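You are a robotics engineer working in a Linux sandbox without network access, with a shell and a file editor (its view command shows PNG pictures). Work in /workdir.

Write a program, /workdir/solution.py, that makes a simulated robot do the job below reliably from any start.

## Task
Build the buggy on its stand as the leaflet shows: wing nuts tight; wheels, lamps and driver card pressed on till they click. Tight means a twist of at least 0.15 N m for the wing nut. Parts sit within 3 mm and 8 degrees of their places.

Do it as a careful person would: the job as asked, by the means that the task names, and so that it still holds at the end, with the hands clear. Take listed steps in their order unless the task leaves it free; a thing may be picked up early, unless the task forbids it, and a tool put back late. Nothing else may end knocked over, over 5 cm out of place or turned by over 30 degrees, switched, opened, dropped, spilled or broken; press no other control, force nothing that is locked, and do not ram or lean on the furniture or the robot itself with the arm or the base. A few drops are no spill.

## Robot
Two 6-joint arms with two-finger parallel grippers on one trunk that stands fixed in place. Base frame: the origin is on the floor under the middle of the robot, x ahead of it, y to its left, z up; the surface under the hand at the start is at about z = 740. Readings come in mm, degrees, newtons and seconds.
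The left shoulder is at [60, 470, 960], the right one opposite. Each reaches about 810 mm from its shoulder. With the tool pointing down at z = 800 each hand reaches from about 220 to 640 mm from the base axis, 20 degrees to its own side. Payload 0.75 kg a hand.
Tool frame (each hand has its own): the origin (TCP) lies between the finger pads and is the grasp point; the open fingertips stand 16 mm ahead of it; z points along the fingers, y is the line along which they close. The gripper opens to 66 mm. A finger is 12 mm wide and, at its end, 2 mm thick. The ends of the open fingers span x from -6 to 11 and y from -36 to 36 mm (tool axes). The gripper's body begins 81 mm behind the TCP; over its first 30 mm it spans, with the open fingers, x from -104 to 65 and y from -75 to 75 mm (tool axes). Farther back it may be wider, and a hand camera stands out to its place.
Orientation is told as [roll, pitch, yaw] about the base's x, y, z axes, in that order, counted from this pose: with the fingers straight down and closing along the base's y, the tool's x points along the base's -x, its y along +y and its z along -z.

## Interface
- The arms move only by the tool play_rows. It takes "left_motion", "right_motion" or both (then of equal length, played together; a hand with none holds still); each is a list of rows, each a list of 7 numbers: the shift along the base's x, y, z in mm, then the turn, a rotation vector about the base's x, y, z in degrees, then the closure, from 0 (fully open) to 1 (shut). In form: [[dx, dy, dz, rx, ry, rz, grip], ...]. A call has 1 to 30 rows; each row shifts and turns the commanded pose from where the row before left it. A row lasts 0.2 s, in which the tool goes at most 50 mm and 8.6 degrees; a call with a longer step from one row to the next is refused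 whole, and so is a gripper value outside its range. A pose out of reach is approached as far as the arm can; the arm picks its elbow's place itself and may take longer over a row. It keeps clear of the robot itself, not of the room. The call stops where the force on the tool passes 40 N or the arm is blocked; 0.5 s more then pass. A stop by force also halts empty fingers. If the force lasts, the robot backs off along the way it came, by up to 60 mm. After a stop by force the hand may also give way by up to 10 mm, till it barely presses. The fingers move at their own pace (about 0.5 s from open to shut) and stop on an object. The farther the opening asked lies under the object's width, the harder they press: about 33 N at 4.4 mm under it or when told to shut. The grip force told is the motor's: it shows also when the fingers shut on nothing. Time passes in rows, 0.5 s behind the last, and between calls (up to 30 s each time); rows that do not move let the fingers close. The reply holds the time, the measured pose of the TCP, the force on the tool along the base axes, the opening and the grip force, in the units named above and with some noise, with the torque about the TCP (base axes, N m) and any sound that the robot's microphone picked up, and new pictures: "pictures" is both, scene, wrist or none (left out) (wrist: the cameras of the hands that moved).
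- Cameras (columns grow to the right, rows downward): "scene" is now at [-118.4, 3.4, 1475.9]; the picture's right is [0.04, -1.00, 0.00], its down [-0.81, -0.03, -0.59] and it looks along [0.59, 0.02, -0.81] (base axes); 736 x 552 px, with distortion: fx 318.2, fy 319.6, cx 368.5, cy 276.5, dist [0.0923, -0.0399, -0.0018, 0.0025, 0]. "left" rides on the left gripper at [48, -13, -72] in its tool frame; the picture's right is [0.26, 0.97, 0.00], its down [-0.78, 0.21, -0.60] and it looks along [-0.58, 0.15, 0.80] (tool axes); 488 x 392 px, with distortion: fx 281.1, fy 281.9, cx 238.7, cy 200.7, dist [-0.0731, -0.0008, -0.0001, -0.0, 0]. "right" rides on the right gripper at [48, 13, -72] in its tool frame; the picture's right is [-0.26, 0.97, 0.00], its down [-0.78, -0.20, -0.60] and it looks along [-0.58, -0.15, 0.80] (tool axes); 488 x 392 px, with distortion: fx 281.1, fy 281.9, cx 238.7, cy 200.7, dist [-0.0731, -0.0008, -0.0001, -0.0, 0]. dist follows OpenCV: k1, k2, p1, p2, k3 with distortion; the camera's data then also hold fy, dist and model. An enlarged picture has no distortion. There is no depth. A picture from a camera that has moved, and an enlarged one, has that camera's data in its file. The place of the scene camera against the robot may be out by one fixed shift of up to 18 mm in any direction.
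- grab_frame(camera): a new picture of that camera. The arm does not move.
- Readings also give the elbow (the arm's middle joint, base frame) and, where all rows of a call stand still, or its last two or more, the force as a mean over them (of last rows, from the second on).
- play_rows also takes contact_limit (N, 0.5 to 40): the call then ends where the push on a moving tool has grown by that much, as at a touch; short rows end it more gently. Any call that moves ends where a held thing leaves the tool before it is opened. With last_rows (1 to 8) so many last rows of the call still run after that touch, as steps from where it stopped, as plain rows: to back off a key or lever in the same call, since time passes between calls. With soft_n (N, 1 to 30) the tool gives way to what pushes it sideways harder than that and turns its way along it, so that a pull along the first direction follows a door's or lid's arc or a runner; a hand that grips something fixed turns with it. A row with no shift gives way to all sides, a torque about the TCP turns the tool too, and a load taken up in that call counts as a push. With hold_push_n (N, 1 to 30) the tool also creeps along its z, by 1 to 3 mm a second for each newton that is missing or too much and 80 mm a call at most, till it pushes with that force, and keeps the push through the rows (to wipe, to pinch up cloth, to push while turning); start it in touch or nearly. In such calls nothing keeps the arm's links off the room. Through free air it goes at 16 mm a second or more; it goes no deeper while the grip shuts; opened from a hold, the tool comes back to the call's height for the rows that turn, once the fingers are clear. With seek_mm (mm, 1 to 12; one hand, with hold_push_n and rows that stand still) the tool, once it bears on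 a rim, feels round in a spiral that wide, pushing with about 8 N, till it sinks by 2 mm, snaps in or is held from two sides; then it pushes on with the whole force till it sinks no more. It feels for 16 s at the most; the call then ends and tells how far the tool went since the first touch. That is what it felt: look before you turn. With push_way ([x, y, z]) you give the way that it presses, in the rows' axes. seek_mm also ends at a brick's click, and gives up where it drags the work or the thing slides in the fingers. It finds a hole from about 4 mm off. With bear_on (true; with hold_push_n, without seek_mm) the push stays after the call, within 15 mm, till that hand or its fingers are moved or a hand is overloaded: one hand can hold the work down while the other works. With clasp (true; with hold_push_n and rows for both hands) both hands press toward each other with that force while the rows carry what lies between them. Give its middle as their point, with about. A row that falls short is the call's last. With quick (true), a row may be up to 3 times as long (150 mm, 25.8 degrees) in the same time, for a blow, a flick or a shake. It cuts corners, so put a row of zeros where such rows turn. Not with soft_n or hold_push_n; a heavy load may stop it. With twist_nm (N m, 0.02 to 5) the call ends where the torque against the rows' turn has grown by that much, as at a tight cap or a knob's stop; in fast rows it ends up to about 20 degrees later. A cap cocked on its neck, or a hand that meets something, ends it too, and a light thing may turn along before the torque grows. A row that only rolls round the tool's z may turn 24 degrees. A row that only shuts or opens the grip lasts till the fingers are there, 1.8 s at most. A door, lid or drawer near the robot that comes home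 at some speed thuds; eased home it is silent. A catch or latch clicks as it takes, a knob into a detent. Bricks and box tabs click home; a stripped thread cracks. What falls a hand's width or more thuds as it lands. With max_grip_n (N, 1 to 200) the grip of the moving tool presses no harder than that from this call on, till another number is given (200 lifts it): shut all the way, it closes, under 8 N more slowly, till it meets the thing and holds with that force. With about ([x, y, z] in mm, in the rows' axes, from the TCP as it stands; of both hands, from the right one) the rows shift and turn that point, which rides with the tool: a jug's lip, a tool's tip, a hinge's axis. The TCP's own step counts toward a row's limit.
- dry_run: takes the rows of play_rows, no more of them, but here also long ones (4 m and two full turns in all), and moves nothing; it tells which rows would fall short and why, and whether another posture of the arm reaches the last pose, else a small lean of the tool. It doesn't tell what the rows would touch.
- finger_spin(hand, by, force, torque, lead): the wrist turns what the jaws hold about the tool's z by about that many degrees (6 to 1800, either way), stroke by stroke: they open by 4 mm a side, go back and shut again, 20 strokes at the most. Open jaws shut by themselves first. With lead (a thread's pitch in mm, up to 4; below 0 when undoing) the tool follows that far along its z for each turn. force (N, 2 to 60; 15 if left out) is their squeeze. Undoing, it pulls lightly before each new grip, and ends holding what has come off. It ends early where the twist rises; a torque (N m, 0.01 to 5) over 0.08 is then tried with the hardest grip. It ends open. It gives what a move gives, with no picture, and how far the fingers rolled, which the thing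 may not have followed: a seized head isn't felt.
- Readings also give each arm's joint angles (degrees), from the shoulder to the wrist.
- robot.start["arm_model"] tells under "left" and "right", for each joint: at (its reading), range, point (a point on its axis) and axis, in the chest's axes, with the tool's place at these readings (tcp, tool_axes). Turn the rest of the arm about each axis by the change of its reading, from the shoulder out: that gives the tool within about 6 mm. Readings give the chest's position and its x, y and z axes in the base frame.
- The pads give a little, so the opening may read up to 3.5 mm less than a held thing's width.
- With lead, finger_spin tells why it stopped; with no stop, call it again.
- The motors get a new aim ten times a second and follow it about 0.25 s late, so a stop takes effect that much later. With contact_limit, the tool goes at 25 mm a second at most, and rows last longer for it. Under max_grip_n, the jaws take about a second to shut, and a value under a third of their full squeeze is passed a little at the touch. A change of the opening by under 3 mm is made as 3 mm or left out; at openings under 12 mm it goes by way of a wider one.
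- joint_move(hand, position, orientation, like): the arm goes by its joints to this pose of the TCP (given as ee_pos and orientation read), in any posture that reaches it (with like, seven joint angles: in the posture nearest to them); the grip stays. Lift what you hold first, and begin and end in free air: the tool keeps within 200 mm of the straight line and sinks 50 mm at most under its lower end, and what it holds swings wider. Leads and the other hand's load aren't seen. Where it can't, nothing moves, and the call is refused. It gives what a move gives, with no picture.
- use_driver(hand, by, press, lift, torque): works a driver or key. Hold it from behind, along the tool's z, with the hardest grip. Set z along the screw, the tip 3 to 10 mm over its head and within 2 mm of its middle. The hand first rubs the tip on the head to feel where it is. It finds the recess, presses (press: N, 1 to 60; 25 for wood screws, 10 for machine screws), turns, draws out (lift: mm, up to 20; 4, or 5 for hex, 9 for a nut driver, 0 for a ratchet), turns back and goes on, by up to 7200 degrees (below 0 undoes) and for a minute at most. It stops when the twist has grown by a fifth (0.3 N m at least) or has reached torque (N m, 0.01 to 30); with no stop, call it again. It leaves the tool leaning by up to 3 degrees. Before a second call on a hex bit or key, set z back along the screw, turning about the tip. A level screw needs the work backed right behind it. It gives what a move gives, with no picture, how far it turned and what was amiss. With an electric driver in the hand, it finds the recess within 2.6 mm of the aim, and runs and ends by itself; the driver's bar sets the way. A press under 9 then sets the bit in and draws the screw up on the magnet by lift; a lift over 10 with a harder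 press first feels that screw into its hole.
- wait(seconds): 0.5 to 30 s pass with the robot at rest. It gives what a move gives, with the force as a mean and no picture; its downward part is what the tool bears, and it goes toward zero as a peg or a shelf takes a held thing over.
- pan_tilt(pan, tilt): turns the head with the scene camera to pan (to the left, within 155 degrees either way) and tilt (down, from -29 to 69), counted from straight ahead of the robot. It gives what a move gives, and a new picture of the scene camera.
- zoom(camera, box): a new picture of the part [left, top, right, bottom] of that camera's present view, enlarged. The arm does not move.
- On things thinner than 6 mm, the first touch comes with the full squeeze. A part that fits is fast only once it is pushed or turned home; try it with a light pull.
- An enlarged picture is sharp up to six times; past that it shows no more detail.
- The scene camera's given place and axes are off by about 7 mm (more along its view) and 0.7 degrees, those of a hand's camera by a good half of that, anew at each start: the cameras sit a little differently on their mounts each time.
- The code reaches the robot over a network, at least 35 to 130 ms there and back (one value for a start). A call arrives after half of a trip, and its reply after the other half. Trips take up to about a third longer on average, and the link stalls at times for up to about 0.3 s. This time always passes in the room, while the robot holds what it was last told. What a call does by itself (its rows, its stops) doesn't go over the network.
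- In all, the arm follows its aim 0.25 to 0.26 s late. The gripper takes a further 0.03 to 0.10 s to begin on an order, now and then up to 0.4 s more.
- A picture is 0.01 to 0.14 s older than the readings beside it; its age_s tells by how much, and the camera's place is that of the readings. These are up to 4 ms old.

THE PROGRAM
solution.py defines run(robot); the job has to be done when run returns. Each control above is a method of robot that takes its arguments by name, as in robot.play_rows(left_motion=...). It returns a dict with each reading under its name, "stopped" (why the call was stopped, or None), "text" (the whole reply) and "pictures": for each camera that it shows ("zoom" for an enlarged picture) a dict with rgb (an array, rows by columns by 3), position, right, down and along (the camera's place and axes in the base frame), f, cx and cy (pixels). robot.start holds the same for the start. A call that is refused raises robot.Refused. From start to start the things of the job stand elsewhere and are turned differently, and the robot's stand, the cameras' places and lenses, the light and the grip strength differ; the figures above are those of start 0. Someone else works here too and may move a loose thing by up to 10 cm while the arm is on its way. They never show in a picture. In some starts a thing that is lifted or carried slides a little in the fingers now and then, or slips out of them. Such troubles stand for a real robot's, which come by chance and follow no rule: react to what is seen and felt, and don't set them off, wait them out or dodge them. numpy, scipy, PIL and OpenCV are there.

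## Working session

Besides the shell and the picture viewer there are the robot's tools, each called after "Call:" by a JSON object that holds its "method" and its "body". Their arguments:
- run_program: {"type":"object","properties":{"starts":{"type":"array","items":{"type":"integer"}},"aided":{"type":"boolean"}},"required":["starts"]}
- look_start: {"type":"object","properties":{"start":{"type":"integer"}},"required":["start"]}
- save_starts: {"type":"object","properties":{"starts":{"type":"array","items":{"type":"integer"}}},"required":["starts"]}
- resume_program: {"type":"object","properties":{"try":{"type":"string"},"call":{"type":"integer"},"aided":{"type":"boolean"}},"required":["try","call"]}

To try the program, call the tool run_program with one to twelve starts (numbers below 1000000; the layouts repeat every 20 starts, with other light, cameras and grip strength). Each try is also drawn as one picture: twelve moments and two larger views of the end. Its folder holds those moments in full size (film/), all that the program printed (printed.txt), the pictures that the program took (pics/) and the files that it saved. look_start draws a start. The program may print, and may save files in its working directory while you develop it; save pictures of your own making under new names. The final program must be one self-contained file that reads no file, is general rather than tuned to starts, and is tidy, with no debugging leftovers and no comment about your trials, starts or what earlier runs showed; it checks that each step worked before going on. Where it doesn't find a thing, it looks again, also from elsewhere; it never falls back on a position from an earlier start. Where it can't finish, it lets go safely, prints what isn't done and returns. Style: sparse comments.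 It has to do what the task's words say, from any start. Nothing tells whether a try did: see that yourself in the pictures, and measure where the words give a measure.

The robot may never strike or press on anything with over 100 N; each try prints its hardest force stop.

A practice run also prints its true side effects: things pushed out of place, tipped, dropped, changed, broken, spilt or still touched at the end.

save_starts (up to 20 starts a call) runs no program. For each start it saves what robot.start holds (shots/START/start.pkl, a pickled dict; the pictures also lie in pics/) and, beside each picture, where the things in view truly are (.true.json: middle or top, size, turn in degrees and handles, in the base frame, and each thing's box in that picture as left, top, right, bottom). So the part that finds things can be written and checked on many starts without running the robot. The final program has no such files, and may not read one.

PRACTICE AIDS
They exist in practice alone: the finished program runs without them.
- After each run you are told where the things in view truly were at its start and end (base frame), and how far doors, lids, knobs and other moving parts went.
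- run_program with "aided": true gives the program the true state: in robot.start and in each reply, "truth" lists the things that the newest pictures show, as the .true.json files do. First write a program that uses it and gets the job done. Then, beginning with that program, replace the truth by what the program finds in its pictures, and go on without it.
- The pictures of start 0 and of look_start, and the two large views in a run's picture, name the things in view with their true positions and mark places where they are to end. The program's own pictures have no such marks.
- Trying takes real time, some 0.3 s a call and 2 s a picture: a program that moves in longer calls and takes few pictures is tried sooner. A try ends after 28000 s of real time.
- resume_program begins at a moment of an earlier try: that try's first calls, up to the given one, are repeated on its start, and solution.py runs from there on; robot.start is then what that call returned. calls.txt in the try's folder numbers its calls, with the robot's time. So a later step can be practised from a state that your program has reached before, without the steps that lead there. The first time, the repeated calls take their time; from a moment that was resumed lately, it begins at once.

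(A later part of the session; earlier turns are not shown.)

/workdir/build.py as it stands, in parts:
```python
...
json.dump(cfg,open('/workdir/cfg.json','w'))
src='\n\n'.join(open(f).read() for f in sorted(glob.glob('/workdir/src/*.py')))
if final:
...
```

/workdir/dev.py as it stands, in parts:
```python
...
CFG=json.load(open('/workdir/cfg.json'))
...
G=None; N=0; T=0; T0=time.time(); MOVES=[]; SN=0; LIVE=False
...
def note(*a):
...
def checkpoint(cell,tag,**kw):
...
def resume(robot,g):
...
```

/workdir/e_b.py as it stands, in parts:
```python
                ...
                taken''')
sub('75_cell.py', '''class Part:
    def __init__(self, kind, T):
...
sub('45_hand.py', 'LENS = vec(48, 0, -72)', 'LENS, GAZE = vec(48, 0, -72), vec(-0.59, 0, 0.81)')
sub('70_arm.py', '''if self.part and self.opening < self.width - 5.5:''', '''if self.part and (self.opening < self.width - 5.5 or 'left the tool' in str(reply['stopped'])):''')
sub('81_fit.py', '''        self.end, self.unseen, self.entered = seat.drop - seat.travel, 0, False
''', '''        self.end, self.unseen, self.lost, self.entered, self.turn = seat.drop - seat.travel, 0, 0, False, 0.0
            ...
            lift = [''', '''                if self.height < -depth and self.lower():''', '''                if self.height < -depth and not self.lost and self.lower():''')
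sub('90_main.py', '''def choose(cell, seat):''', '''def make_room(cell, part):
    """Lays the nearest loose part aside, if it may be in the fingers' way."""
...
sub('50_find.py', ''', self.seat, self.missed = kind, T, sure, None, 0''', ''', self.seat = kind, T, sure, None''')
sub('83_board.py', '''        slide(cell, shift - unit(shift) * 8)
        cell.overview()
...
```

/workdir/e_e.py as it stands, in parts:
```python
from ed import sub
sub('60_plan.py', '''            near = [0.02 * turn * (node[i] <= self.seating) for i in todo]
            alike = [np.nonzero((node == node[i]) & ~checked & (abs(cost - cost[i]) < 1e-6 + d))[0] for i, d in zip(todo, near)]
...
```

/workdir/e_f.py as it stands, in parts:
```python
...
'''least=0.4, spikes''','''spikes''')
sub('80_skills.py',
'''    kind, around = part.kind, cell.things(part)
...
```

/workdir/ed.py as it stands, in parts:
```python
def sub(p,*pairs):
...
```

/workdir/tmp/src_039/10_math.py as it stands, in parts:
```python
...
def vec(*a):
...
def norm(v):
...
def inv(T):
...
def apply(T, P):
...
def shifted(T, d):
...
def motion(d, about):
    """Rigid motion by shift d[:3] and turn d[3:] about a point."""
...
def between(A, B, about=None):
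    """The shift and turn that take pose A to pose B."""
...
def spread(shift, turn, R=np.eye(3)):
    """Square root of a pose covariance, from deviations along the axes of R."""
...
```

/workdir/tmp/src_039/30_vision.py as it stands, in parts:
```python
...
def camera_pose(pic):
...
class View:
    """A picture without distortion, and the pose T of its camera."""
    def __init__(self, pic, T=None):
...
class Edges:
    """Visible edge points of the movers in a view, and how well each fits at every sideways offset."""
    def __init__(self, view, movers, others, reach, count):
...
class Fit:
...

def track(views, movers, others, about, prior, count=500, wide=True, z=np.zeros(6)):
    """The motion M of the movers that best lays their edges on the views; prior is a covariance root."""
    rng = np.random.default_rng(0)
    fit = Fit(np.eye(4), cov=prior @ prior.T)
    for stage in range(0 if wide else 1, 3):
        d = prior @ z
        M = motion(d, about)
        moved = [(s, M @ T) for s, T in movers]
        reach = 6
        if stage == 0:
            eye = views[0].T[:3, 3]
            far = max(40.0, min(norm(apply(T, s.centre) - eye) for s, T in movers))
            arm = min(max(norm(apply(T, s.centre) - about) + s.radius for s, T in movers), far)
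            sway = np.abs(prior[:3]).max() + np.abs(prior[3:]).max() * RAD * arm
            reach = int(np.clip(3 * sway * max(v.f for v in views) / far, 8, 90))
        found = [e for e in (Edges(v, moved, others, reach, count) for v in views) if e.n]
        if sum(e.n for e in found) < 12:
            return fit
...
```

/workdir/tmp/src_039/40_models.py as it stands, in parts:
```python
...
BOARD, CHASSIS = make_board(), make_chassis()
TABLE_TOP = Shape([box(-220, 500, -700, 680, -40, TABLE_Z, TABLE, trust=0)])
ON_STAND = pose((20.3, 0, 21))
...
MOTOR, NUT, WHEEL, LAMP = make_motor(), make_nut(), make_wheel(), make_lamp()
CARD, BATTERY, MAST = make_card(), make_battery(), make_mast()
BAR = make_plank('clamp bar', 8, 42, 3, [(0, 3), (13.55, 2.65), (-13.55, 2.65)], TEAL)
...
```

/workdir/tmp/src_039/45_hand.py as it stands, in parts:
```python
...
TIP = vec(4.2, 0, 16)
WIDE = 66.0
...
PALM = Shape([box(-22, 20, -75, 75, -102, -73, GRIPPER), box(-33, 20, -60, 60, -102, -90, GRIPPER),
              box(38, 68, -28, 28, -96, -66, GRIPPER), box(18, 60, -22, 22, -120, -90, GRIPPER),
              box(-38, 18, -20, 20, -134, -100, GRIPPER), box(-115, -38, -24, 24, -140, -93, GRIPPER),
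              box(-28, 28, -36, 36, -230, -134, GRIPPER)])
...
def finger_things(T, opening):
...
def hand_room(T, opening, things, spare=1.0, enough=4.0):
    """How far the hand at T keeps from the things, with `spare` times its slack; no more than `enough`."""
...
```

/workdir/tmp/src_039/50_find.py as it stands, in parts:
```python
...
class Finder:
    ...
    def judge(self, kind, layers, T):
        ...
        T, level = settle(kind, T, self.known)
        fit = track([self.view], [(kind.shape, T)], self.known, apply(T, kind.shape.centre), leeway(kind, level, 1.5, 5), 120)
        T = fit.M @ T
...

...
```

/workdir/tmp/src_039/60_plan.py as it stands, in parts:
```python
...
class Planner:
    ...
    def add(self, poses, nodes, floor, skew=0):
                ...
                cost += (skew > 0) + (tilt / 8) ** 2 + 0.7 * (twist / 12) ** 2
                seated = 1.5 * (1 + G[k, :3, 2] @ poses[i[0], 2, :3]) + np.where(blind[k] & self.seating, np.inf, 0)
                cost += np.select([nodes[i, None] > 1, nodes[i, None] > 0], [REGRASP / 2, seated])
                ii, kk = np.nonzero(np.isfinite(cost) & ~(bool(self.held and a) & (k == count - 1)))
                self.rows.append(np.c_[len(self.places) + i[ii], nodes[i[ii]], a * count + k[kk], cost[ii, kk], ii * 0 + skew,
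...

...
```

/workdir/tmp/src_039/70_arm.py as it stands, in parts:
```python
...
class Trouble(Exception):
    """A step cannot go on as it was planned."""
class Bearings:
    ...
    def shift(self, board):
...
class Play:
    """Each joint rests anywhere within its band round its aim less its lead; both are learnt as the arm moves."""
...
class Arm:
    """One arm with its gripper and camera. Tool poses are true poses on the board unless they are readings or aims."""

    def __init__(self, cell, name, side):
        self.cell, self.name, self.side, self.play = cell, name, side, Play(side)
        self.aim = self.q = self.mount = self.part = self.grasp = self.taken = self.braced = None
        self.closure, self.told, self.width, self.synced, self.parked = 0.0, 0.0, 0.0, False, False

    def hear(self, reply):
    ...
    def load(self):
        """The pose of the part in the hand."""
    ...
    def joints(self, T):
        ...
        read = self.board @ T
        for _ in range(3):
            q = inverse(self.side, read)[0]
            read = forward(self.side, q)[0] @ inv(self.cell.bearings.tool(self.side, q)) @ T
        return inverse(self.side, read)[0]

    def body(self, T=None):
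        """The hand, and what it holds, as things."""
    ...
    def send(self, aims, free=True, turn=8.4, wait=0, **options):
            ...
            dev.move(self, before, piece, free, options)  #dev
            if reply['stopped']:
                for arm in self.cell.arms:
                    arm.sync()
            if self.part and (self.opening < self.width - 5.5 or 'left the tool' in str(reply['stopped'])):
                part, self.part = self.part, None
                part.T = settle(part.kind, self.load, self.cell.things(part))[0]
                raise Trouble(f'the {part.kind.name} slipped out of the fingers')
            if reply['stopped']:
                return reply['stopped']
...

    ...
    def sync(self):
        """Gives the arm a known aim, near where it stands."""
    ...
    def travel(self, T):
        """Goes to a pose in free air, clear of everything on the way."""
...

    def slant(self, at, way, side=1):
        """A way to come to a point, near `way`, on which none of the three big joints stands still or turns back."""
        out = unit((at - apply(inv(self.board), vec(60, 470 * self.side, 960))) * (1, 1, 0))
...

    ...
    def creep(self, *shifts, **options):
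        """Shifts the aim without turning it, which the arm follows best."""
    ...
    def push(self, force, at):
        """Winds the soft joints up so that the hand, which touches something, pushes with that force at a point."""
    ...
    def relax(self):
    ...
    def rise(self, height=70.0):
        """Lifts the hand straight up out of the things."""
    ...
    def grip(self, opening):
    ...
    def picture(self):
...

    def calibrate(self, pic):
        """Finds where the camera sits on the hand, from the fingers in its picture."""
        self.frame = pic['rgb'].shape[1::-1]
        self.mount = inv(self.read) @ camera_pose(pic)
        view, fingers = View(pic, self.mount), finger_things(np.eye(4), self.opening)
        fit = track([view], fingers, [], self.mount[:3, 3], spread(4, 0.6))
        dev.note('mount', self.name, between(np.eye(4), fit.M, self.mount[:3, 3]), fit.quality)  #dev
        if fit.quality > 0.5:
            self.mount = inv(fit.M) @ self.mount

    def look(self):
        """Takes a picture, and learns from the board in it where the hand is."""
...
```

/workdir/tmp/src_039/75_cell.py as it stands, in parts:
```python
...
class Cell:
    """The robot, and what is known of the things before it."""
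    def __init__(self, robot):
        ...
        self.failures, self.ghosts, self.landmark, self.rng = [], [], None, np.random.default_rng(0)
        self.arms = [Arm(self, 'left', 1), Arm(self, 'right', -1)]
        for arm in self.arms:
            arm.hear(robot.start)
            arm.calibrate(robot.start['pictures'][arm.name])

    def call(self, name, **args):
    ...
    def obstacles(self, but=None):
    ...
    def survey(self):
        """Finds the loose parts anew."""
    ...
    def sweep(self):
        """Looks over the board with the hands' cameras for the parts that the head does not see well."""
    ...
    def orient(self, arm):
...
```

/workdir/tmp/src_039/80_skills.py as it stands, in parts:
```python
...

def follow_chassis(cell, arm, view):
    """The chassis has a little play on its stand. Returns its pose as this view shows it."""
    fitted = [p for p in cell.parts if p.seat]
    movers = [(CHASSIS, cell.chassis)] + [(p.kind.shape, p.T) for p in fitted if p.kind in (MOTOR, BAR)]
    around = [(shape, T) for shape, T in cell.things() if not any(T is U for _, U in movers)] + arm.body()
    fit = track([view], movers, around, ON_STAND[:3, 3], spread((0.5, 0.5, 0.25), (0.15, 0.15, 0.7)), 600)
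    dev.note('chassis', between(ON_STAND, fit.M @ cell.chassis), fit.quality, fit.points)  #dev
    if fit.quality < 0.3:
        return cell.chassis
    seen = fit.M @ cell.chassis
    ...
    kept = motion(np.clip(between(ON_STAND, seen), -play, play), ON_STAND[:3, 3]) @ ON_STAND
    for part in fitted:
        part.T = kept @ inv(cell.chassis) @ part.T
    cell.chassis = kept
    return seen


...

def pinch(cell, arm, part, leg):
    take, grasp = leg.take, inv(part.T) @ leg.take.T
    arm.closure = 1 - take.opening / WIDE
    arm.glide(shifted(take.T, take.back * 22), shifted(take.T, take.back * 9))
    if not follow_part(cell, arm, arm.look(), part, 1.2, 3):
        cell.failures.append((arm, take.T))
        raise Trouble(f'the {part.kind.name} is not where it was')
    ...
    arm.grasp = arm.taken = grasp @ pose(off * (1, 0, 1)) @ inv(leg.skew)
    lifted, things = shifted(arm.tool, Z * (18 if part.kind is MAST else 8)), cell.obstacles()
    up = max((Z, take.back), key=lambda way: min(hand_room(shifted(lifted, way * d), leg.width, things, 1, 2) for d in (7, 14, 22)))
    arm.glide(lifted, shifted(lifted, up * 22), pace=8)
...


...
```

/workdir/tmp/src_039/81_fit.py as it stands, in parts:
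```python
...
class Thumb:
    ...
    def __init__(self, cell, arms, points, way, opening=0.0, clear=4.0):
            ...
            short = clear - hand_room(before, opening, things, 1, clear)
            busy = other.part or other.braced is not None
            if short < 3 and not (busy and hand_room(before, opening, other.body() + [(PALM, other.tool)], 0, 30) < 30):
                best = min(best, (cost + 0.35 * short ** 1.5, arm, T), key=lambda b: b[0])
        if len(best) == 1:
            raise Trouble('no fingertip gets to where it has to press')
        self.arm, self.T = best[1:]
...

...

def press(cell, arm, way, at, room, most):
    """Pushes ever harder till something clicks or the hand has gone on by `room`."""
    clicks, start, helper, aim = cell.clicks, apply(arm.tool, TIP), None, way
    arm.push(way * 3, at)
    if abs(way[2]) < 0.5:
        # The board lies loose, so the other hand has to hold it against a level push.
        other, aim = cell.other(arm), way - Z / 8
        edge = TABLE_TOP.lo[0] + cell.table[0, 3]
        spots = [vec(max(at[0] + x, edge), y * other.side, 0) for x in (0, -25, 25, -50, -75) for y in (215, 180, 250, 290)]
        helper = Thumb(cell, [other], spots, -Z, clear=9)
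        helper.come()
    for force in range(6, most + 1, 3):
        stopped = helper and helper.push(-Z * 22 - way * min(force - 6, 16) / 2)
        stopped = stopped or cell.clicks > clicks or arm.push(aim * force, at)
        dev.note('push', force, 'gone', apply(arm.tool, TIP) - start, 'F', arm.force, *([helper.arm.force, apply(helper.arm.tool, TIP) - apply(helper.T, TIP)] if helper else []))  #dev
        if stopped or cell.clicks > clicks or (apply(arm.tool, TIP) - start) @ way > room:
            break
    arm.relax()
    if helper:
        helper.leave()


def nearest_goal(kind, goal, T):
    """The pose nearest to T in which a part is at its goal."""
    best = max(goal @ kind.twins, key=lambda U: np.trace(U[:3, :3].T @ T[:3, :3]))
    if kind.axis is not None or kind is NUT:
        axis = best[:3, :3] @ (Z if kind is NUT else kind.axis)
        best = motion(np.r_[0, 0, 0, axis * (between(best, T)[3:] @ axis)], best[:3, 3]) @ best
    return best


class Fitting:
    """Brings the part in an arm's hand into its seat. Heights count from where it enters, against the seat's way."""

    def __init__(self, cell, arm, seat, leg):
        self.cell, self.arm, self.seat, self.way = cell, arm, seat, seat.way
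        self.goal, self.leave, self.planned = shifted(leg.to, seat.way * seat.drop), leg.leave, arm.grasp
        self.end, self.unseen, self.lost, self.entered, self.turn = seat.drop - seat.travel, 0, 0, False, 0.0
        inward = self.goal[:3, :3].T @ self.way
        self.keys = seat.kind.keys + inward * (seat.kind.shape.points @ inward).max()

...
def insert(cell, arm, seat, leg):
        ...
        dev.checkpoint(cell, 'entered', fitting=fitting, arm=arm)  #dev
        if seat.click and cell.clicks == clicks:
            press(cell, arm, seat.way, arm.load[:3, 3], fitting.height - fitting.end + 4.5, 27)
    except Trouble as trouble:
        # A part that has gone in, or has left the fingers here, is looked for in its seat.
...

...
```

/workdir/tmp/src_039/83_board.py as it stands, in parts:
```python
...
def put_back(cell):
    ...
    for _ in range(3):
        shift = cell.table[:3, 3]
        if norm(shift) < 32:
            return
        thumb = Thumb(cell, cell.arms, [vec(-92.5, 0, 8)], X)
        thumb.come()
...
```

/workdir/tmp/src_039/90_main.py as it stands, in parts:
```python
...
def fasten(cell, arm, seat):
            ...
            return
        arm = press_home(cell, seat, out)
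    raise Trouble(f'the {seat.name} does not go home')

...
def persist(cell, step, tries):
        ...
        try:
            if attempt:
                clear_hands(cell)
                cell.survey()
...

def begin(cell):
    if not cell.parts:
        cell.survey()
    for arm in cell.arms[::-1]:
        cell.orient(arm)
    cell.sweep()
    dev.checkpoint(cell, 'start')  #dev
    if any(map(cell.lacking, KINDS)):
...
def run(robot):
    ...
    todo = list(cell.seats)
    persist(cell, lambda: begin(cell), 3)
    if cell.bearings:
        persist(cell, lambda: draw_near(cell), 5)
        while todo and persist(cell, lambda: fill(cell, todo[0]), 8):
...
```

```bash
cd /workdir; cat > e1.py <<'E'
from ed import sub
import re,glob
for f in glob.glob('src/*.py'):
    s=open(f).read(); t=s.replace('track([view], ','track(view, ').replace('track([self.view], ','track(self.view, ')
    if t!=s: open(f,'w').write(t)
sub('30_vision.py','''def track(views, movers, others, about, prior, count=500, wide=True, z=np.zeros(6)):
    """The motion M of the movers that best lays their edges on the views; prior is a covariance root."""
    rng = np.random.default_rng(0)
    fit = Fit(np.eye(4), cov=prior @ prior.T)
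    for stage in range(0 if wide else 1, 3):
        d = prior @ z
        M = motion(d, about)
        moved = [(s, M @ T) for s, T in movers]
        reach = 6
        if stage == 0:
            eye = views[0].T[:3, 3]
''','''def track(view, movers, others, about, prior, count=500, z=np.zeros(6), more=()):
    """The motion M of the movers that best lays their edges on the view, and on `more` pairs of a view and movers.

    The prior is the root of a covariance.
    """
    rng = np.random.default_rng(0)
    fit = Fit(np.eye(4), cov=prior @ prior.T)
    for stage in range(3):
        d = prior @ z
        M = motion(d, about)
        reach = 6
        if stage == 0:
            eye = view.T[:3, 3]
''','''            reach = int(np.clip(3 * sway * max(v.f for v in views) / far, 8, 90))
        found = [e for e in (Edges(v, moved, others, reach, count) for v in views) if e.n]
''','''            reach = int(np.clip(3 * sway * view.f / far, 8, 90))
        found = [Edges(v, [(s, M @ T) for s, T in things], others, reach, count) for v, things in [(view, movers), *more]]
        found = [e for e in found if e.n]
''')
sub('70_arm.py','''    def calibrate(self, pic):
        """Finds where the camera sits on the hand, from the fingers in its picture."""
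        self.frame = pic['rgb'].shape[1::-1]
        self.mount = inv(self.read) @ camera_pose(pic)
        view, fingers = View(pic, self.mount), finger_things(np.eye(4), self.opening)
        fit = track(view, fingers, [], self.mount[:3, 3], spread(4, 0.6))
        dev.note('mount', self.name, between(np.eye(4), fit.M, self.mount[:3, 3]), fit.quality)  #dev
        if fit.quality > 0.5:
            self.mount = inv(fit.M) @ self.mount
''','''    def calibrate(self, first):
        """Finds where the camera sits on the hand, from the fingers in its first picture and at several openings."""
        pic, about = first['pictures'][self.name], self.mount[:3, 3].copy()
        sights = [(View(pic, self.mount), finger_things(np.eye(4), first[self.name + '_grip_width']))]
        for opening in (40, 14, 0, 54):
            self.grip(opening)
            sights.append((self.picture(), finger_things(np.eye(4), self.opening)))
            sights[-1][0].T = self.mount
        fit = track(*sights[0], [], about, spread(4, 0.6), more=sights[1:])
        dev.note('mount', self.name, between(np.eye(4), fit.M, about), fit.quality)  #dev
        for s in sights: f = track(*s, [], about, spread(4, 0.6)); dev.note('   one', between(fit.M, f.M, TIP), f.quality, f.points)  #dev
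        if fit.quality > 0.45:
            self.mount = inv(fit.M) @ self.mount
''','''    def __init__(self, cell, name, side):
        self.cell, self.name, self.side, self.play = cell, name, side, Play(side)
        self.aim = self.q = self.mount = self.part = self.grasp = self.taken = self.braced = None
        self.closure, self.told, self.width, self.synced, self.parked = 0.0, 0.0, 0.0, False, False
''','''    def __init__(self, cell, name, side, first):
        self.cell, self.name, self.side, self.play = cell, name, side, Play(side)
        self.aim = self.q = self.part = self.grasp = self.taken = self.braced = None
        self.closure, self.told, self.width, self.synced, self.parked = 0.0, 0.0, 0.0, False, False
        self.hear(first)
        pic = first['pictures'][name]
        self.frame, self.mount = pic['rgb'].shape[1::-1], inv(self.read) @ camera_pose(pic)
''','''            if reply['stopped']:
                return reply['stopped']
            if free:
''','''            if reply['stopped']:
                return reply['stopped']
            if free and norm(self.aim[:3, 3] - self.read[:3, 3]) > 45:
                self.synced = False
                self.sync()
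                return 'it fell short'
            if free:
''')
sub('75_cell.py','''        self.arms = [Arm(self, 'left', 1), Arm(self, 'right', -1)]
        for arm in self.arms:
            arm.hear(robot.start)
            arm.calibrate(robot.start['pictures'][arm.name])
''','''        self.arms = [Arm(self, 'left', 1, robot.start), Arm(self, 'right', -1, robot.start)]
''')
sub('90_main.py','''    for arm in cell.arms[::-1]:
        cell.orient(arm)
    cell.sweep()
    dev.checkpoint(cell, 'start')''','''    for arm in cell.arms[::-1]:
        cell.orient(arm)
    cell.sweep()
    dev.checkpoint(cell, 'start')''','''def begin(cell):
    if not cell.parts:
        cell.survey()
''','''def prepare(cell):
    cell.survey()
    for arm in cell.arms:
        arm.calibrate(cell.robot.start)


def begin(cell):
''','''    persist(cell, lambda: begin(cell), 3)
    if cell.bearings:
''','''    if persist(cell, lambda: prepare(cell), 3):
        persist(cell, lambda: begin(cell), 3)
''')
E
PYTHONPATH=. python e1.py; grep -n "wide" src/*.py | cut -c1-120; sed -n '/^def run/,$p' dev.py; cat build.py
```

```text
src/30_vision.py:124:            wide = (self.view.f / depth[self.line] > 3)[:, None]
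src/30_vision.py:125:            rise = np.where(wide, grey[:, 4:-4] - np.maximum(grey[:, :-8], grey[:, 8:]),
def run(robot,g):
    import traceback
    if 'plain' in CFG:
        resume(robot,g); return False
    cell=resume(robot,g); bad=[]
    def guard(f):
        def step():
            try: f()
            except g['Trouble']: raise
            except Exception as e:
                if not isinstance(e,(ValueError,TypeError,IndexError,AttributeError,NameError,KeyError,ZeroDivisionError,np.linalg.LinAlgError,cv2.error)): raise
                note('BUG',traceback.format_exc()[-900:]); print('BUG',repr(e)[:100]); raise g['Trouble']('bug')
        return step
    if cell is None:
        cell=g['Cell'](robot)
        g['persist'](cell,guard(lambda:g['begin'](cell)),3)
    if not any(s.part for s in cell.seats):
        g['persist'](cell,guard(lambda:g['draw_near'](cell)),3); checkpoint(cell,'DONE near')
    for seat in seats(cell):
        t=T
        if time.time()-T0>CFG.get('cap',3000): note('CAP'); break
        if not g['persist'](cell,guard(lambda:g['fill'](cell,seat)),CFG.get('tries',4)):
            bad.append(seat.name); note('GIVEN UP',seat.name)
            try: g['clear_hands'](cell)
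            except g['Trouble']: pass
        seat.done=True
        checkpoint(cell,'DONE %s took %.0f'%(seat.name,T-t))
        if len(bad)>=CFG.get('bad',1): break
    g['persist'](cell,guard(lambda:g['withdraw'](cell)),2)
    print('given up:',bad,'sim %.0f real %.0f'%(T,time.time()-T0)); return True
import glob,sys,json,re
final='final' in sys.argv
cfg={}
for a in sys.argv[1:]:
    if '=' in a:
        k,v=a.split('=',1); cfg[k]=int(v) if v.lstrip('-').isdigit() else v
json.dump(cfg,open('/workdir/cfg.json','w'))
src='\n\n'.join(open(f).read() for f in sorted(glob.glob('/workdir/src/*.py')))
if final:
    src=''.join(l for l in src.splitlines(True) if not l.rstrip().endswith('#dev'))
    assert 'dev.' not in src
else:
    src="import sys; sys.path.insert(0,'/workdir'); import dev\n"+src
    if 'exp' in cfg: src+='\n'+open('/workdir/'+cfg['exp']).read()
open('/workdir/solution.py','w').write(src); compile(src,'solution.py','exec'); print('built',cfg,len(src.splitlines()))
```

```bash
cd /workdir; cat > e2.py <<'E'
from ed import sub
sub('90_main.py','''def prepare(cell):
    cell.survey()
    for arm in cell.arms:
        arm.calibrate(cell.robot.start)


def begin(cell):
''','''def begin(cell):
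    if not cell.parts:
        cell.survey()
        for arm in cell.arms:
            arm.calibrate(cell.robot.start)
''','''    if persist(cell, lambda: prepare(cell), 3):
        persist(cell, lambda: begin(cell), 3)
''','''    persist(cell, lambda: begin(cell), 3)
    if cell.bearings:
''','''            if attempt:
                clear_hands''','''            if attempt and cell.bearings:
                clear_hands''','''    for _ in range(3):
        out = examine(cell, arm, seat)
''','''    for _ in range(3):
        if seat.kind is WHEEL:
            arm = seat_chassis(cell, arm)
        out = examine(cell, arm, seat)
''','''        arm = press_home(cell, seat, out)
''','''        arm = (press_wheel if seat.kind is WHEEL else press_home)(cell, seat, out)
''')
sub('60_plan.py','''                seated = 1.5 * (1 + G[k, :3, 2] @ poses[i[0], 2, :3]) + np.where(blind[k] & self.seating, np.inf, 0)
''','''                seated = 1.5 * (1 + G[k, :3, 2] @ poses[i[0], 2, :3]) + np.where(blind[k] & self.seating, np.inf, 0)
                seated += 3.5 * arm.pulls(self.entry[0])
''')
sub('70_arm.py','''    def slant(self, at, way, side=1):
''','''    def pulls(self, way):
        """Whether pressing that way draws the hand toward its own shoulder, which tends to lift it."""
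        return way[1] * self.side > 0.5

    def slant(self, at, way, side=1):
''')
sub('80_skills.py','''def follow_chassis(cell, arm, view):
    """The chassis has a little play on its stand. Returns its pose as this view shows it."""
    fitted = [p for p in cell.parts if p.seat]
    movers = [(CHASSIS, cell.chassis)] + [(p.kind.shape, p.T) for p in fitted if p.kind in (MOTOR, BAR)]
    around = [(shape, T) for shape, T in cell.things() if not any(T is U for _, U in movers)] + arm.body()
    fit = track(view, movers, around, ON_STAND[:3, 3], spread((0.5, 0.5, 0.25), (0.15, 0.15, 0.7)), 600)
    dev.note('chassis', between(ON_STAND, fit.M @ cell.chassis), fit.quality, fit.points)  #dev
    if fit.quality < 0.3:
''','''def fit_chassis(cell, arm, view, prior):
    movers = [(CHASSIS, cell.chassis)] + [(p.kind.shape, p.T) for p in cell.parts if p.seat and p.kind in (MOTOR, BAR)]
    around = [(shape, T) for shape, T in cell.things() if not any(T is U for _, U in movers)] + arm.body()
    fit = track(view, movers, around, ON_STAND[:3, 3], prior, 600)
    dev.note('chassis', between(ON_STAND, fit.M @ cell.chassis), fit.quality, fit.points)  #dev
    return fit


def follow_chassis(cell, arm, view):
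    """The chassis has a little play on its stand. Returns its pose as this view shows it."""
    fit = fit_chassis(cell, arm, view, spread((0.5, 0.5, 0.25), (0.15, 0.15, 0.7)))
    if fit.quality < 0.3:
''','''    for part in fitted:
        part.T = kept @ inv(cell.chassis) @ part.T
''','''    for part in cell.parts:
        if part.seat:
            part.T = kept @ inv(cell.chassis) @ part.T
''','''def pinch(cell, arm, part, leg):
    take, grasp''','''def close_on(cell, arm, part, leg):
    take, grasp''','''    lifted, things = shifted(arm.tool, Z * (18 if part.kind is MAST else 8)), cell.obstacles()
    up = max((Z, take.back), key''','''

def pinch(cell, arm, part, leg):
    close_on(cell, arm, part, leg)
    lifted, things = shifted(arm.tool, Z * (18 if part.kind is MAST else 8)), cell.obstacles()
    up = max((Z, leg.take.back), key''')
sub('81_fit.py','''            busy = other.part or other.braced is not None
            if short < 3 and not (busy and hand_room(before, opening, other.body() + [(PALM, other.tool)], 0, 30) < 30):
                best = min(best, (cost + 0.35 * short ** 1.5, arm, T), key=lambda b: b[0])
''','''            busy = other.part or other.braced is not None
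            apart = hand_room(before, opening, other.body() + [(PALM, other.tool)], 0, 110) if busy and short < 3 else 110
            if short < 3 and apart > 30:
                best = min(best, (cost + 0.35 * short ** 1.5 + (110 - apart) / 40, arm, T), key=lambda b: b[0])
''','''def press(cell, arm, way, at, room, most):
    """Pushes ever harder till something clicks or the hand has gone on by `room`."""
    clicks, start, helper, aim = cell.clicks, apply(arm.tool, TIP), None, way
    arm.push(way * 3, at)
    if abs(way[2]) < 0.5:
        # The board lies loose, so the other hand has to hold it against a level push.
        other, aim = cell.other(arm), way - Z / 8
        edge = TABLE_TOP.lo[0] + cell.table[0, 3]
        spots = [vec(max(at[0] + x, edge), y * other.side, 0) for x in (0, -25, 25, -50, -75) for y in (215, 180, 250, 290)]
        helper = Thumb(cell, [other], spots, -Z, clear=9)
        helper.come()
    for force in range(6, most + 1, 3):
        stopped = helper and helper.push(-Z * 22 - way * min(force - 6, 16) / 2)
        stopped = stopped or cell.clicks > clicks or arm.push(aim * force, at)
        dev.note('push', force, 'gone', apply(arm.tool, TIP) - start, 'F', arm.force, *([helper.arm.force, apply(helper.arm.tool, TIP) - apply(helper.T, TIP)] if helper else []))  #dev
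        if stopped or cell.clicks > clicks or (apply(arm.tool, TIP) - start) @ way > room:
            break
    arm.relax()
    if helper:
        helper.leave()
''','''def press(cell, arm, way, at, room, most):
    """Pushes ever harder till something clicks or the hand has gone on by `room`."""
    clicks, start = cell.clicks, apply(arm.tool, TIP)
    for force in range(3, most + 1, 3):
        stopped = arm.push(way * force, at)
        dev.note('push', force, 'gone', apply(arm.tool, TIP) - start, 'F', arm.force)  #dev
        if stopped or cell.clicks > clicks or force > 3 and (apply(arm.tool, TIP) - start) @ way > room:
            break
    arm.relax()


def hold_board(cell, arm, x):
    """Sets the fingertips of a free hand on the mat."""
    edge = TABLE_TOP.lo[0] + cell.table[0, 3]
    for ys in ((215, 180, 250, 290), (330, 360, 300)):
        spots = [vec(max(x + dx, edge), y * arm.side, 0) for dx in (0, -25, 25, -50, -75) for y in ys]
        try:
            helper = Thumb(cell, [arm], spots, -Z, clear=9)
            helper.come()
            return helper
        except Trouble as trouble:  #dev
            dev.note('TROUBLE helper', trouble); arm.rise()  #dev
        except Trouble:
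            arm.rise()
    raise Trouble('the board cannot be held')


def press_level(cell, arm, way, room):
    """Presses a wheel on till it clicks. The board lies loose, so the other hand holds it; the chassis is kept from rising."""
    clicks, at, level = cell.clicks, arm.load[:3, 3], apply(arm.tool, TIP)[2]
    helper, hold, down = hold_board(cell, cell.other(arm), at[0]), 0.0, 6.0 * arm.pulls(way)
    start = apply(arm.tool, TIP) - apply(helper.arm.tool, TIP)
    for force in range(3, 31, 3):
        hold = np.clip(hold + 0.8 * (28 - helper.arm.force[2]), 5, 22)
        if helper.push(-Z * hold - way * np.clip(force - 6, 0, 16) / 2) or cell.clicks > clicks:
            break
        stopped, tip = arm.push(way * force - Z * (down + force / 8), at), apply(arm.tool, TIP)
        dev.note('push', force, 'down', down, 'hold', hold, 'gone', tip - apply(helper.arm.tool, TIP) - start, 'rise', tip[2] - level, 'F', arm.force, helper.arm.force, apply(helper.arm.tool, TIP) - apply(helper.T, TIP))  #dev
        if stopped or cell.clicks > clicks or (tip - apply(helper.arm.tool, TIP) - start) @ way > room + 6:
            break
        down = min(down + 3 * max(tip[2] - level - 0.4, 0), 13)
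    arm.relax()
    helper.leave()
''','''        if seat.click and cell.clicks == clicks:
            press(cell, arm, seat.way, arm.load[:3, 3], fitting.height - fitting.end + 4.5, 27)
''','''        room = fitting.height - fitting.end + 4.5
        if seat.kind is WHEEL and cell.clicks == clicks:
            press_level(cell, arm, seat.way, room)
        elif seat.click and cell.clicks == clicks:
            press(cell, arm, seat.way, arm.load[:3, 3], room, 27)
''')
s=open('src/81_fit.py').read()
s+='''

def press_wheel(cell, seat, out):
    """Takes a wheel that has not clicked by its tyre again, and presses it on. Returns the arm that did."""
    part, goal, clicks = seat.part, seat.part.T, cell.clicks
    part.T = shifted(goal, -seat.way * max(out, 0))
    try:
        leg = make_plan(cell, part, seat)
        if not leg:
            raise Trouble(f'there is no way to take the {seat.name}')
        arm, take = leg.arm, leg.take
        arm.closure = 1 - take.opening / WIDE
        arm.travel(shifted(take.T, take.back * 28 + Z * 8))
        arm.look()
        close_on(cell, arm, part, leg)
        try:
            press_level(cell, arm, seat.way, out + 4.5)
        finally:
            arm.relax()
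            let_go(arm, take)
    finally:
        part.T, seat.fast = goal, cell.clicks > clicks
    return arm


def seat_chassis(cell, arm):
    """A level push may leave the chassis riding on a wall of its stand; then it is nudged back. Returns the arm last used."""
    for _ in range(5):
        fit = fit_chassis(cell, arm, arm.look(), spread((0.8, 1.5, 1.2), (1.5, 0.5, 1.2)))
        T = fit.M @ cell.chassis
        side = 1 if T[2, 1] > 0 else -1
        dev.note('RISE', apply(T, Y * 46 * side)[2] - ON_STAND[2, 3], side)  #dev
        if fit.quality > 0.4 and fit.points > 100:
            if apply(T, Y * 46 * side)[2] < ON_STAND[2, 3] + 2.1:
                break
            ends = sorted((apply(T, vec(x, 46 * side, 3.5)) for x in (15, -15)), key=lambda p: -side * p[1])
            thumb = Thumb(cell, cell.arms, ends[:1], -side * Y)
            thumb.come()
            thumb.arm.creep(thumb.way * (side * ends[0][1] - 44))
            thumb.push(thumb.way * 4)
            dev.note('NUDGED', between(thumb.T, thumb.arm.tool), thumb.arm.force)  #dev
            thumb.leave()
            arm = thumb.arm
        above = cell.vantage(arm, ON_STAND[:3, 3] + cell.rng.uniform(-30, 30, 3) * (1, 1, 0), 200)[0]
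        if above is not None:
            arm.travel(above)
    return arm
'''
open('src/81_fit.py','w').write(s)
sub('83_board.py','''        shift = cell.table[:3, 3]
        if norm(shift) < 32:
            return
''','''        shift = cell.table[:3, 3].copy()
        if norm(shift) < 32 or shift[0] < 12:
            return
        shift[1] = np.clip(shift[1], -0.35 * shift[0], 0.35 * shift[0])
''')
E
PYTHONPATH=. python e2.py; cat > x_cal.py <<'E'
def run(robot):
    dev.resume(robot,globals())
    cell=Cell(robot); cell.survey()
    for arm in cell.arms: arm.calibrate(robot.start)
E
sed -n '/^def resume/,/^def seats/p' dev.py; python build.py exp=x_cal.py
```

```text
def resume(robot,g):
    global G,N,LIVE,T,T0; G=g; LIVE=True; N=0; T0=time.time()
    if robot.start['time']<0.01: return None
    cell,N=load('/workdir/runs/'+CFG['resume'],robot,g); cell.reply=robot.start
    if 'left_ee_pos' in robot.start:
        for a in cell.arms: a.hear(robot.start)
    return cell

def seats(cell):
built {'exp': 'x_cal.py'} 2718
```

Call:
{"method": "run_program", "body": {"starts": [43,40,26,11]}}

```text
start 43: the program ran to its end; ended at 37 s after 24 calls; force stops 0; side effects: none; picture: runs/040_start43/film.png
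truly, at the start (base frame, mm): yellow drive motor middle [455.0, 282.0, 760.0], turned 0.0 degrees; yellow drive motor middle [585.0, 282.0, 760.0], turned 180.0 degrees; yellow drive motor middle [455.0, -182.0, 760.0], turned 0.0 degrees; yellow drive motor middle [585.0, -182.0, 760.0], turned -180.0 degrees; teal clamp bar middle [507.0, 390.0, 760.0], turned -90.0 degrees; teal clamp bar middle [559.0, 390.0, 760.0], turned -90.0 degrees; grey bumper middle [656.0, 418.0, 755.0], turned 81.0 degrees; block battery middle [491.0, -287.0, 773.0], turned -82.0 degrees; flag mast middle [630.0, -303.0, 801.0], turned -90.0 degrees; red wheel middle [413.0, 184.0, 775.0], turned 0.0 degrees; red wheel middle [503.0, 184.0, 775.0], turned -180.0 degrees; red wheel middle [413.0, -84.0, 775.0], turned 0.0 degrees; red wheel middle [503.0, -84.0, 775.0], turned 180.0 degrees; wing nut middle [410.0, 413.0, 755.0], turned 119.0 degrees; amber lamp middle [347.0, 25.0, 756.0], turned -158.0 degrees; wing nut middle [464.0, 388.0, 755.0], turned 1.0 degrees
truly, at the end (base frame, mm): yellow drive motor middle [455.0, 282.0, 760.0], turned 0.0 degrees; yellow drive motor middle [585.0, 282.0, 760.0], turned 180.0 degrees; yellow drive motor middle [455.0, -182.0, 760.0], turned 0.0 degrees; yellow drive motor middle [585.0, -182.0, 760.0], turned -180.0 degrees; teal clamp bar middle [507.0, 390.0, 760.0], turned -90.0 degrees; teal clamp bar middle [559.0, 390.0, 760.0], turned -90.0 degrees; grey bumper middle [656.0, 418.0, 755.0], turned 81.0 degrees; block battery middle [491.0, -287.0, 773.0], turned -82.0 degrees; flag mast middle [630.0, -303.0, 801.0], turned -90.0 degrees; red wheel middle [413.0, 184.0, 775.0], turned 0.0 degrees; red wheel middle [503.0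, 184.0, 775.0], turned -180.0 degrees; red wheel middle [413.0, -84.0, 775.0], turned 0.0 degrees; red wheel middle [503.0, -84.0, 775.0], turned 180.0 degrees; wing nut middle [410.0, 413.0, 755.0], turned 119.0 degrees; amber lamp middle [347.0, 25.0, 756.0], turned -158.0 degrees; wing nut middle [464.0, 388.0, 755.0], turned 1.0 degrees

start 40: the program ran to its end; ended at 36 s after 24 calls; force stops 0; side effects: none; picture: runs/040_start40/film.png
truly, at the start (base frame, mm): yellow drive motor middle [405.0, 282.0, 760.0], turned 0.0 degrees; yellow drive motor middle [535.0, 282.0, 760.0], turned 180.0 degrees; yellow drive motor middle [405.0, -182.0, 760.0], turned 0.0 degrees; yellow drive motor middle [535.0, -182.0, 760.0], turned -180.0 degrees; teal clamp bar middle [457.0, 390.0, 760.0], turned -90.0 degrees; teal clamp bar middle [509.0, 390.0, 760.0], turned -90.0 degrees; grey bumper middle [562.0, 460.0, 755.0], turned -123.0 degrees; block battery middle [489.0, -230.0, 773.0], turned 120.0 degrees; flag mast middle [580.0, -303.0, 801.0], turned -90.0 degrees; red wheel middle [363.0, 184.0, 775.0], turned 0.0 degrees; red wheel middle [453.0, 184.0, 775.0], turned -180.0 degrees; red wheel middle [363.0, -84.0, 775.0], turned 0.0 degrees; red wheel middle [453.0, -84.0, 775.0], turned 180.0 degrees; wing nut middle [355.0, 415.0, 755.0], turned 162.0 degrees; amber lamp middle [254.0, -290.0, 747.0], turned 82.0 degrees; wing nut middle [409.0, 351.0, 755.0], turned -34.0 degrees
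truly, at the end (base frame, mm): yellow drive motor middle [405.0, 282.0, 760.0], turned 0.0 degrees; yellow drive motor middle [535.0, 282.0, 760.0], turned 180.0 degrees; yellow drive motor middle [405.0, -182.0, 760.0], turned 0.0 degrees; yellow drive motor middle [535.0, -182.0, 760.0], turned -180.0 degrees; teal clamp bar middle [457.0, 390.0, 760.0], turned -90.0 degrees; teal clamp bar middle [509.0, 390.0, 760.0], turned -90.0 degrees; grey bumper middle [562.0, 460.0, 755.0], turned -123.0 degrees; block battery middle [489.0, -230.0, 773.0], turned 120.0 degrees; flag mast middle [580.0, -303.0, 801.0], turned -90.0 degrees; red wheel middle [363.0, 184.0, 775.0], turned 0.0 degrees; red wheel middle [453.0, 184.0, 775.0], turned -180.0 degrees; red wheel middle [363.0, -84.0, 775.0], turned 0.0 degrees; red wheel middle [453.0, -84.0, 775.0], turned 180.0 degrees; wing nut middle [355.0, 415.0, 755.0], turned 162.0 degrees; amber lamp middle [254.0, -290.0, 747.0], turned 82.0 degrees; wing nut middle [409.0, 351.0, 755.0], turned -34.0 degrees

start 26: the program ran to its end; ended at 33 s after 24 calls; force stops 0; side effects: none; picture: runs/040_start26/film.png
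truly, at the start (base frame, mm): yellow drive motor middle [505.0, 332.0, 760.0], turned 0.0 degrees; yellow drive motor middle [634.0, 332.0, 760.0], turned -180.0 degrees; yellow drive motor middle [506.0, -132.0, 760.0], turned 0.0 degrees; yellow drive motor middle [635.0, -132.0, 760.0], turned -180.0 degrees; teal clamp bar middle [557.0, 440.0, 760.0], turned -90.0 degrees; teal clamp bar middle [609.0, 440.0, 760.0], turned -90.0 degrees; grey bumper middle [739.0, 434.0, 754.0], turned 46.0 degrees; block battery middle [553.0, -174.0, 773.0], turned 176.0 degrees; flag mast middle [680.0, -253.0, 801.0], turned -90.0 degrees; red wheel middle [463.0, 234.0, 775.0], turned 0.0 degrees; red wheel middle [553.0, 234.0, 775.0], turned -180.0 degrees; red wheel middle [463.0, -34.0, 775.0], turned 0.0 degrees; red wheel middle [553.0, -34.0, 775.0], turned -180.0 degrees; wing nut middle [459.0, 396.0, 755.0], turned 161.0 degrees; amber lamp middle [401.0, -196.0, 756.0], turned -180.0 degrees; wing nut middle [524.0, 374.0, 755.0], turned -9.0 degrees
truly, at the end (base frame, mm): yellow drive motor middle [505.0, 332.0, 760.0], turned 0.0 degrees; yellow drive motor middle [634.0, 332.0, 760.0], turned -180.0 degrees; yellow drive motor middle [506.0, -132.0, 760.0], turned 0.0 degrees; yellow drive motor middle [635.0, -132.0, 760.0], turned -180.0 degrees; teal clamp bar middle [557.0, 440.0, 760.0], turned -90.0 degrees; teal clamp bar middle [609.0, 440.0, 760.0], turned -90.0 degrees; grey bumper middle [739.0, 434.0, 754.0], turned 46.0 degrees; block battery middle [553.0, -174.0, 773.0], turned 176.0 degrees; flag mast middle [680.0, -253.0, 801.0], turned -90.0 degrees; red wheel middle [463.0, 234.0, 775.0], turned 0.0 degrees; red wheel middle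 [553.0, 234.0, 775.0], turned -180.0 degrees; red wheel middle [463.0, -34.0, 775.0], turned 0.0 degrees; red wheel middle [553.0, -34.0, 775.0], turned -180.0 degrees; wing nut middle [459.0, 396.0, 755.0], turned 161.0 degrees; amber lamp middle [401.0, -196.0, 756.0], turned -180.0 degrees; wing nut middle [524.0, 374.0, 755.0], turned -9.0 degrees

start 11: the program ran to its end; ended at 35 s after 24 calls; force stops 0; side effects: none; picture: runs/040_start11/film.png
truly, at the start (base frame, mm): yellow drive motor middle [405.0, 282.0, 760.0], turned 0.0 degrees; yellow drive motor middle [535.0, 282.0, 760.0], turned -180.0 degrees; yellow drive motor middle [405.0, -182.0, 760.0], turned 0.0 degrees; yellow drive motor middle [535.0, -182.0, 760.0], turned -180.0 degrees; teal clamp bar middle [457.0, 390.0, 760.0], turned -90.0 degrees; teal clamp bar middle [509.0, 390.0, 760.0], turned -90.0 degrees; grey bumper middle [651.0, 445.0, 750.0], turned 81.0 degrees; block battery middle [415.0, -227.0, 773.0], turned -154.0 degrees; flag mast middle [580.0, -303.0, 801.0], turned -90.0 degrees; red wheel middle [363.0, 184.0, 775.0], turned 0.0 degrees; red wheel middle [453.0, 184.0, 775.0], turned -180.0 degrees; red wheel middle [363.0, -84.0, 775.0], turned 0.0 degrees; red wheel middle [453.0, -84.0, 775.0], turned 180.0 degrees; wing nut middle [360.0, 443.0, 755.0], turned 81.0 degrees; amber lamp middle [513.0, -97.0, 756.0], turned -75.0 degrees; wing nut middle [548.0, 436.0, 755.0], turned 117.0 degrees
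truly, at the end (base frame, mm): yellow drive motor middle [405.0, 282.0, 760.0], turned 0.0 degrees; yellow drive motor middle [535.0, 282.0, 760.0], turned -180.0 degrees; yellow drive motor middle [405.0, -182.0, 760.0], turned 0.0 degrees; yellow drive motor middle [535.0, -182.0, 760.0], turned -180.0 degrees; teal clamp bar middle [457.0, 390.0, 760.0], turned -90.0 degrees; teal clamp bar middle [509.0, 390.0, 760.0], turned -90.0 degrees; grey bumper middle [651.0, 445.0, 750.0], turned 81.0 degrees; block battery middle [415.0, -227.0, 773.0], turned -154.0 degrees; flag mast middle [580.0, -303.0, 801.0], turned -90.0 degrees; red wheel middle [363.0, 184.0, 775.0], turned 0.0 degrees; red wheel middle [453.0, 184.0, 775.0], turned -180.0 degrees; red wheel middle [363.0, -84.0, 775.0], turned 0.0 degrees; red wheel middle [453.0, -84.0, 775.0], turned 180.0 degrees; wing nut middle [360.0, 443.0, 755.0], turned 81.0 degrees; amber lamp middle [513.0, -97.0, 756.0], turned -75.0 degrees; wing nut middle [548.0, 436.0, 755.0], turned 117.0 degrees
```

```bash
cd /workdir; for s in 43 40 26 11; do grep -E "mount|one" runs/040_start$s/log.txt | cut -c1-120; done; ls runs/040_start43/pics | tr '\n' ' '
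```

```text
16 31s mount left [2.5 -0.7 -7.8 0.2 -0.3 0.5] 0.87
16 31s    one [0.0 -0.0 0.0 0.1 -0.0 0.1] 0.91 298.00
16 31s    one [-0.1 0.0 0.2 0.2 0.0 0.2] 0.90 281.00
16 31s    one [-0.4 0.1 0.9 -0.2 -0.0 -0.2] 0.97 239.00
16 31s    one [-4.1 1.3 7.4 -0.2 0.1 -0.5] 0.97 78.00
16 31s    one [0.1 -0.0 -0.2 0.2 0.0 0.2] 0.91 295.00
24 37s mount right [-3.2 -4.5 5.2 -0.2 -0.4 -0.3] 0.88
24 37s    one [2.0 3.1 -6.4 0.5 0.1 1.4] 0.86 284.00
24 37s    one [0.1 -0.0 -0.2 -0.1 -0.0 -0.1] 0.90 210.00
24 37s    one [0.9 0.5 -2.2 0.2 0.0 0.3] 0.99 156.00
24 37s    one [2.0 0.8 -5.8 0.1 0.1 0.4] 0.98 81.00
24 37s    one [0.1 -0.0 -0.1 -0.1 0.0 -0.1] 0.95 220.00
16 31s mount left [6.2 2.0 -5.2 0.2 -0.5 0.4] 0.86
16 31s    one [0.1 -0.0 0.0 0.1 0.0 0.0] 0.84 290.00
16 31s    one [0.1 -0.0 -0.3 0.1 -0.0 0.2] 0.87 250.00
16 31s    one [0.2 -0.2 -0.7 -0.1 -0.0 -0.1] 0.97 169.00
16 31s    one [-3.3 1.5 7.0 -0.3 0.1 -0.5] 0.96 59.00
16 31s    one [-0.1 0.0 0.1 0.1 -0.0 0.1] 0.90 263.00
24 36s mount right [-5.1 0.7 5.9 -0.6 -0.8 -0.3] 0.89
24 36s    one [-0.0 -0.1 0.2 -0.2 0.0 -0.1] 0.94 259.00
24 36s    one [2.9 2.4 -7.7 0.3 0.2 1.5] 0.92 249.00
24 36s    one [1.0 0.4 -2.4 0.4 0.1 0.5] 0.95 203.00
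24 36s    one [1.1 0.2 -3.8 0.4 0.1 0.8] 0.82 97.00
24 36s    one [0.1 -0.1 -0.3 -0.2 0.0 -0.2] 0.99 220.00
16 28s mount left [-1.7 0.3 2.1 0.4 -0.5 0.2] 0.84
16 28s    one [0.1 0.0 0.0 0.1 0.0 0.1] 0.88 272.00
16 28s    one [2.4 -2.2 -6.6 -0.4 0.2 -1.4] 0.87 263.00
16 28s    one [0.3 -0.2 -0.8 -0.2 0.1 -0.3] 0.88 192.00
16 28s    one [0.3 -0.1 -2.1 -0.1 0.1 -0.4] 0.92 79.00
16 28s    one [0.0 0.1 -0.0 0.1 -0.0 0.2] 0.89 233.00
24 33s mount right [7.2 4.7 -5.0 0.0 -0.8 -0.3] 0.88
24 33s    one [0.0 -0.0 0.2 -0.0 -0.0 0.0] 0.84 293.00
24 33s    one [0.0 0.0 -0.1 -0.1 0.0 -0.1] 0.94 255.00
24 33s    one [-0.0 0.1 0.1 -0.1 0.0 -0.3] 0.89 221.00
24 33s    one [-6.1 -1.0 15.0 -1.6 0.8 1.1] 0.83 52.00
24 33s    one [-0.0 0.0 -0.1 -0.1 -0.0 -0.0] 0.97 280.00
16 30s mount left [5.9 -1.4 -7.1 -0.1 -0.4 0.7] 0.87
16 30s    one [0.1 0.0 0.0 0.1 0.0 0.0] 0.88 297.00
16 30s    one [-0.3 0.1 0.8 0.1 -0.0 0.1] 0.90 263.00
16 30s    one [-0.4 0.1 1.0 -0.0 -0.0 0.1] 0.97 224.00
16 30s    one [-4.2 1.4 8.8 -0.2 0.1 -0.6] 0.98 64.00
16 30s    one [0.1 -0.0 -0.3 0.1 -0.0 0.1] 0.91 288.00
24 35s mount right [-2.5 0.3 9.2 -0.2 -0.4 -0.2] 0.89
24 35s    one [0.1 -0.0 -0.1 -0.1 0.0 -0.1] 0.87 241.00
24 35s    one [-0.4 -0.2 0.9 -0.2 0.0 -0.2] 0.94 188.00
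24 35s    one [0.5 0.3 -1.4 0.4 0.0 0.3] 0.95 180.00
24 35s    one [3.1 0.9 -8.5 0.0 0.1 0.2] 0.98 73.00
24 35s    one [0.1 -0.0 -0.2 -0.2 0.0 -0.1] 0.98 203.00
000_left.json 000_left.png 000_right.json 000_right.png 000_scene.json 000_scene.png 006_scene.json 006_scene.png 007_zoom.json 007_zoom.png 008_zoom.json 008_zoom.png 009_zoom.json 009_zoom.png 012_zoom.json 012_zoom.png 014_zoom.json 014_zoom.png 016_zoom.json 016_zoom.png 018_zoom.json 018_zoom.png 020_zoom.json 020_zoom.png 023_zoom.json 023_zoom.png 025_zoom.json 025_zoom.png 027_zoom.json 027_zoom.png 
```

```bash
cd /workdir; cat > e3.py <<'E'
from ed import sub
sub('70_arm.py','''(40, 14, 0, 54):''','''(16, 30, 42, 54):''','''        fit = track(*sights[0], [], about, spread(4, 0.6), more=sights[1:])
''','''        fits = [track(*sights[0], [], about, spread(4, 0.6), z=self.cell.rng.normal(size=6) * k, more=sights[1:]) for k in (0, 1, 1, 1)]
        fit = max(fits, key=lambda f: f.quality)
''','''        for s in sights: f = track(*s, [], about, spread(4, 0.6)); dev.note('   one', between(fit.M, f.M, TIP), f.quality, f.points)  #dev
''','''        for f in fits: dev.note('   one', between(fit.M, f.M, TIP), f.quality, f.points)  #dev
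''')
s=open('dev.py').read()
s=s.replace("""    cell,N=load('/workdir/runs/'+CFG['resume'],robot,g); cell.reply=robot.start
""","""    cell,N=min((load('/workdir/runs/'+p,robot,g) for p in CFG['resume'].split(',')),key=lambda c:abs(c[0].reply['time']-robot.start['time'])); cell.reply=robot.start
""")
open('dev.py','w').write(s)
E
PYTHONPATH=. python e3.py; sed -n '/^def seats/,/^def run/p' dev.py; grep -E "CHECK|ck_|DONE|in rear" runs/039_start48/log.txt | sed -n 20,32p; grep -E "CHECK|ck_|DONE|in rear" runs/039_start45/log.txt | sed -n 20,32p; sed -n '513,514p;646,647p' runs/039_start48/calls.txt | cut -c1-100;  python build.py resume=039_start45/ck_646.pkl,039_start48/ck_513.pkl upto=12 tries=4 bad=1
```

```text
def seats(cell):
    if 'seats' in CFG: return [cell.seats[int(i)] for i in str(CFG['seats']).split(',')]
    return [s for s in cell.seats[:UPTO] if not getattr(s,'done',False)]

def run(robot,g):
226 314s CHECKPOINT DONE front clamp bar took 26 real 489
249 340s CHECKPOINT entered real 527
251 343s CHECKPOINT in rear wing nut real 530
364 584s CHECKPOINT DONE rear wing nut took 270 real 964
382 607s CHECKPOINT entered real 1000
384 610s CHECKPOINT in front wing nut real 1004
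476 813s CHECKPOINT DONE front wing nut took 229 real 1413
497 832s CHECKPOINT entered real 1456
513 849s CHECKPOINT in rear left wheel real 1510
552 890s CHECKPOINT DONE rear left wheel took 77 real 1629
572 917s CHECKPOINT entered real 1671
598 942s CHECKPOINT in rear right wheel real 1742
836 1684s CHECKPOINT DONE rear right wheel took 794 real 2970
202 286s CHECKPOINT DONE front clamp bar took 30 real 443
222 313s CHECKPOINT entered real 490
224 316s CHECKPOINT in rear wing nut real 494
329 534s CHECKPOINT DONE rear wing nut took 248 real 896
442 705s CHECKPOINT entered real 1151
444 708s CHECKPOINT in front wing nut real 1154
543 930s CHECKPOINT DONE front wing nut took 396 real 1617
568 956s CHECKPOINT entered real 1666
591 980s CHECKPOINT in rear left wheel real 1764
592 980s CHECKPOINT DONE rear left wheel took 50 real 1765
623 1018s CHECKPOINT entered real 1838
646 1043s CHECKPOINT in rear right wheel real 1932
650 1050s CHECKPOINT DONE rear right wheel took 71 real 1942
513 848.8 s play_rows
514 848.9 s zoom
646 1001.9 s play_rows
647 1004.9 s play_rows
built {'resume': '039_start45/ck_646.pkl,039_start48/ck_513.pkl', 'upto': 12, 'tries': 4, 'bad': 1} 2714
```

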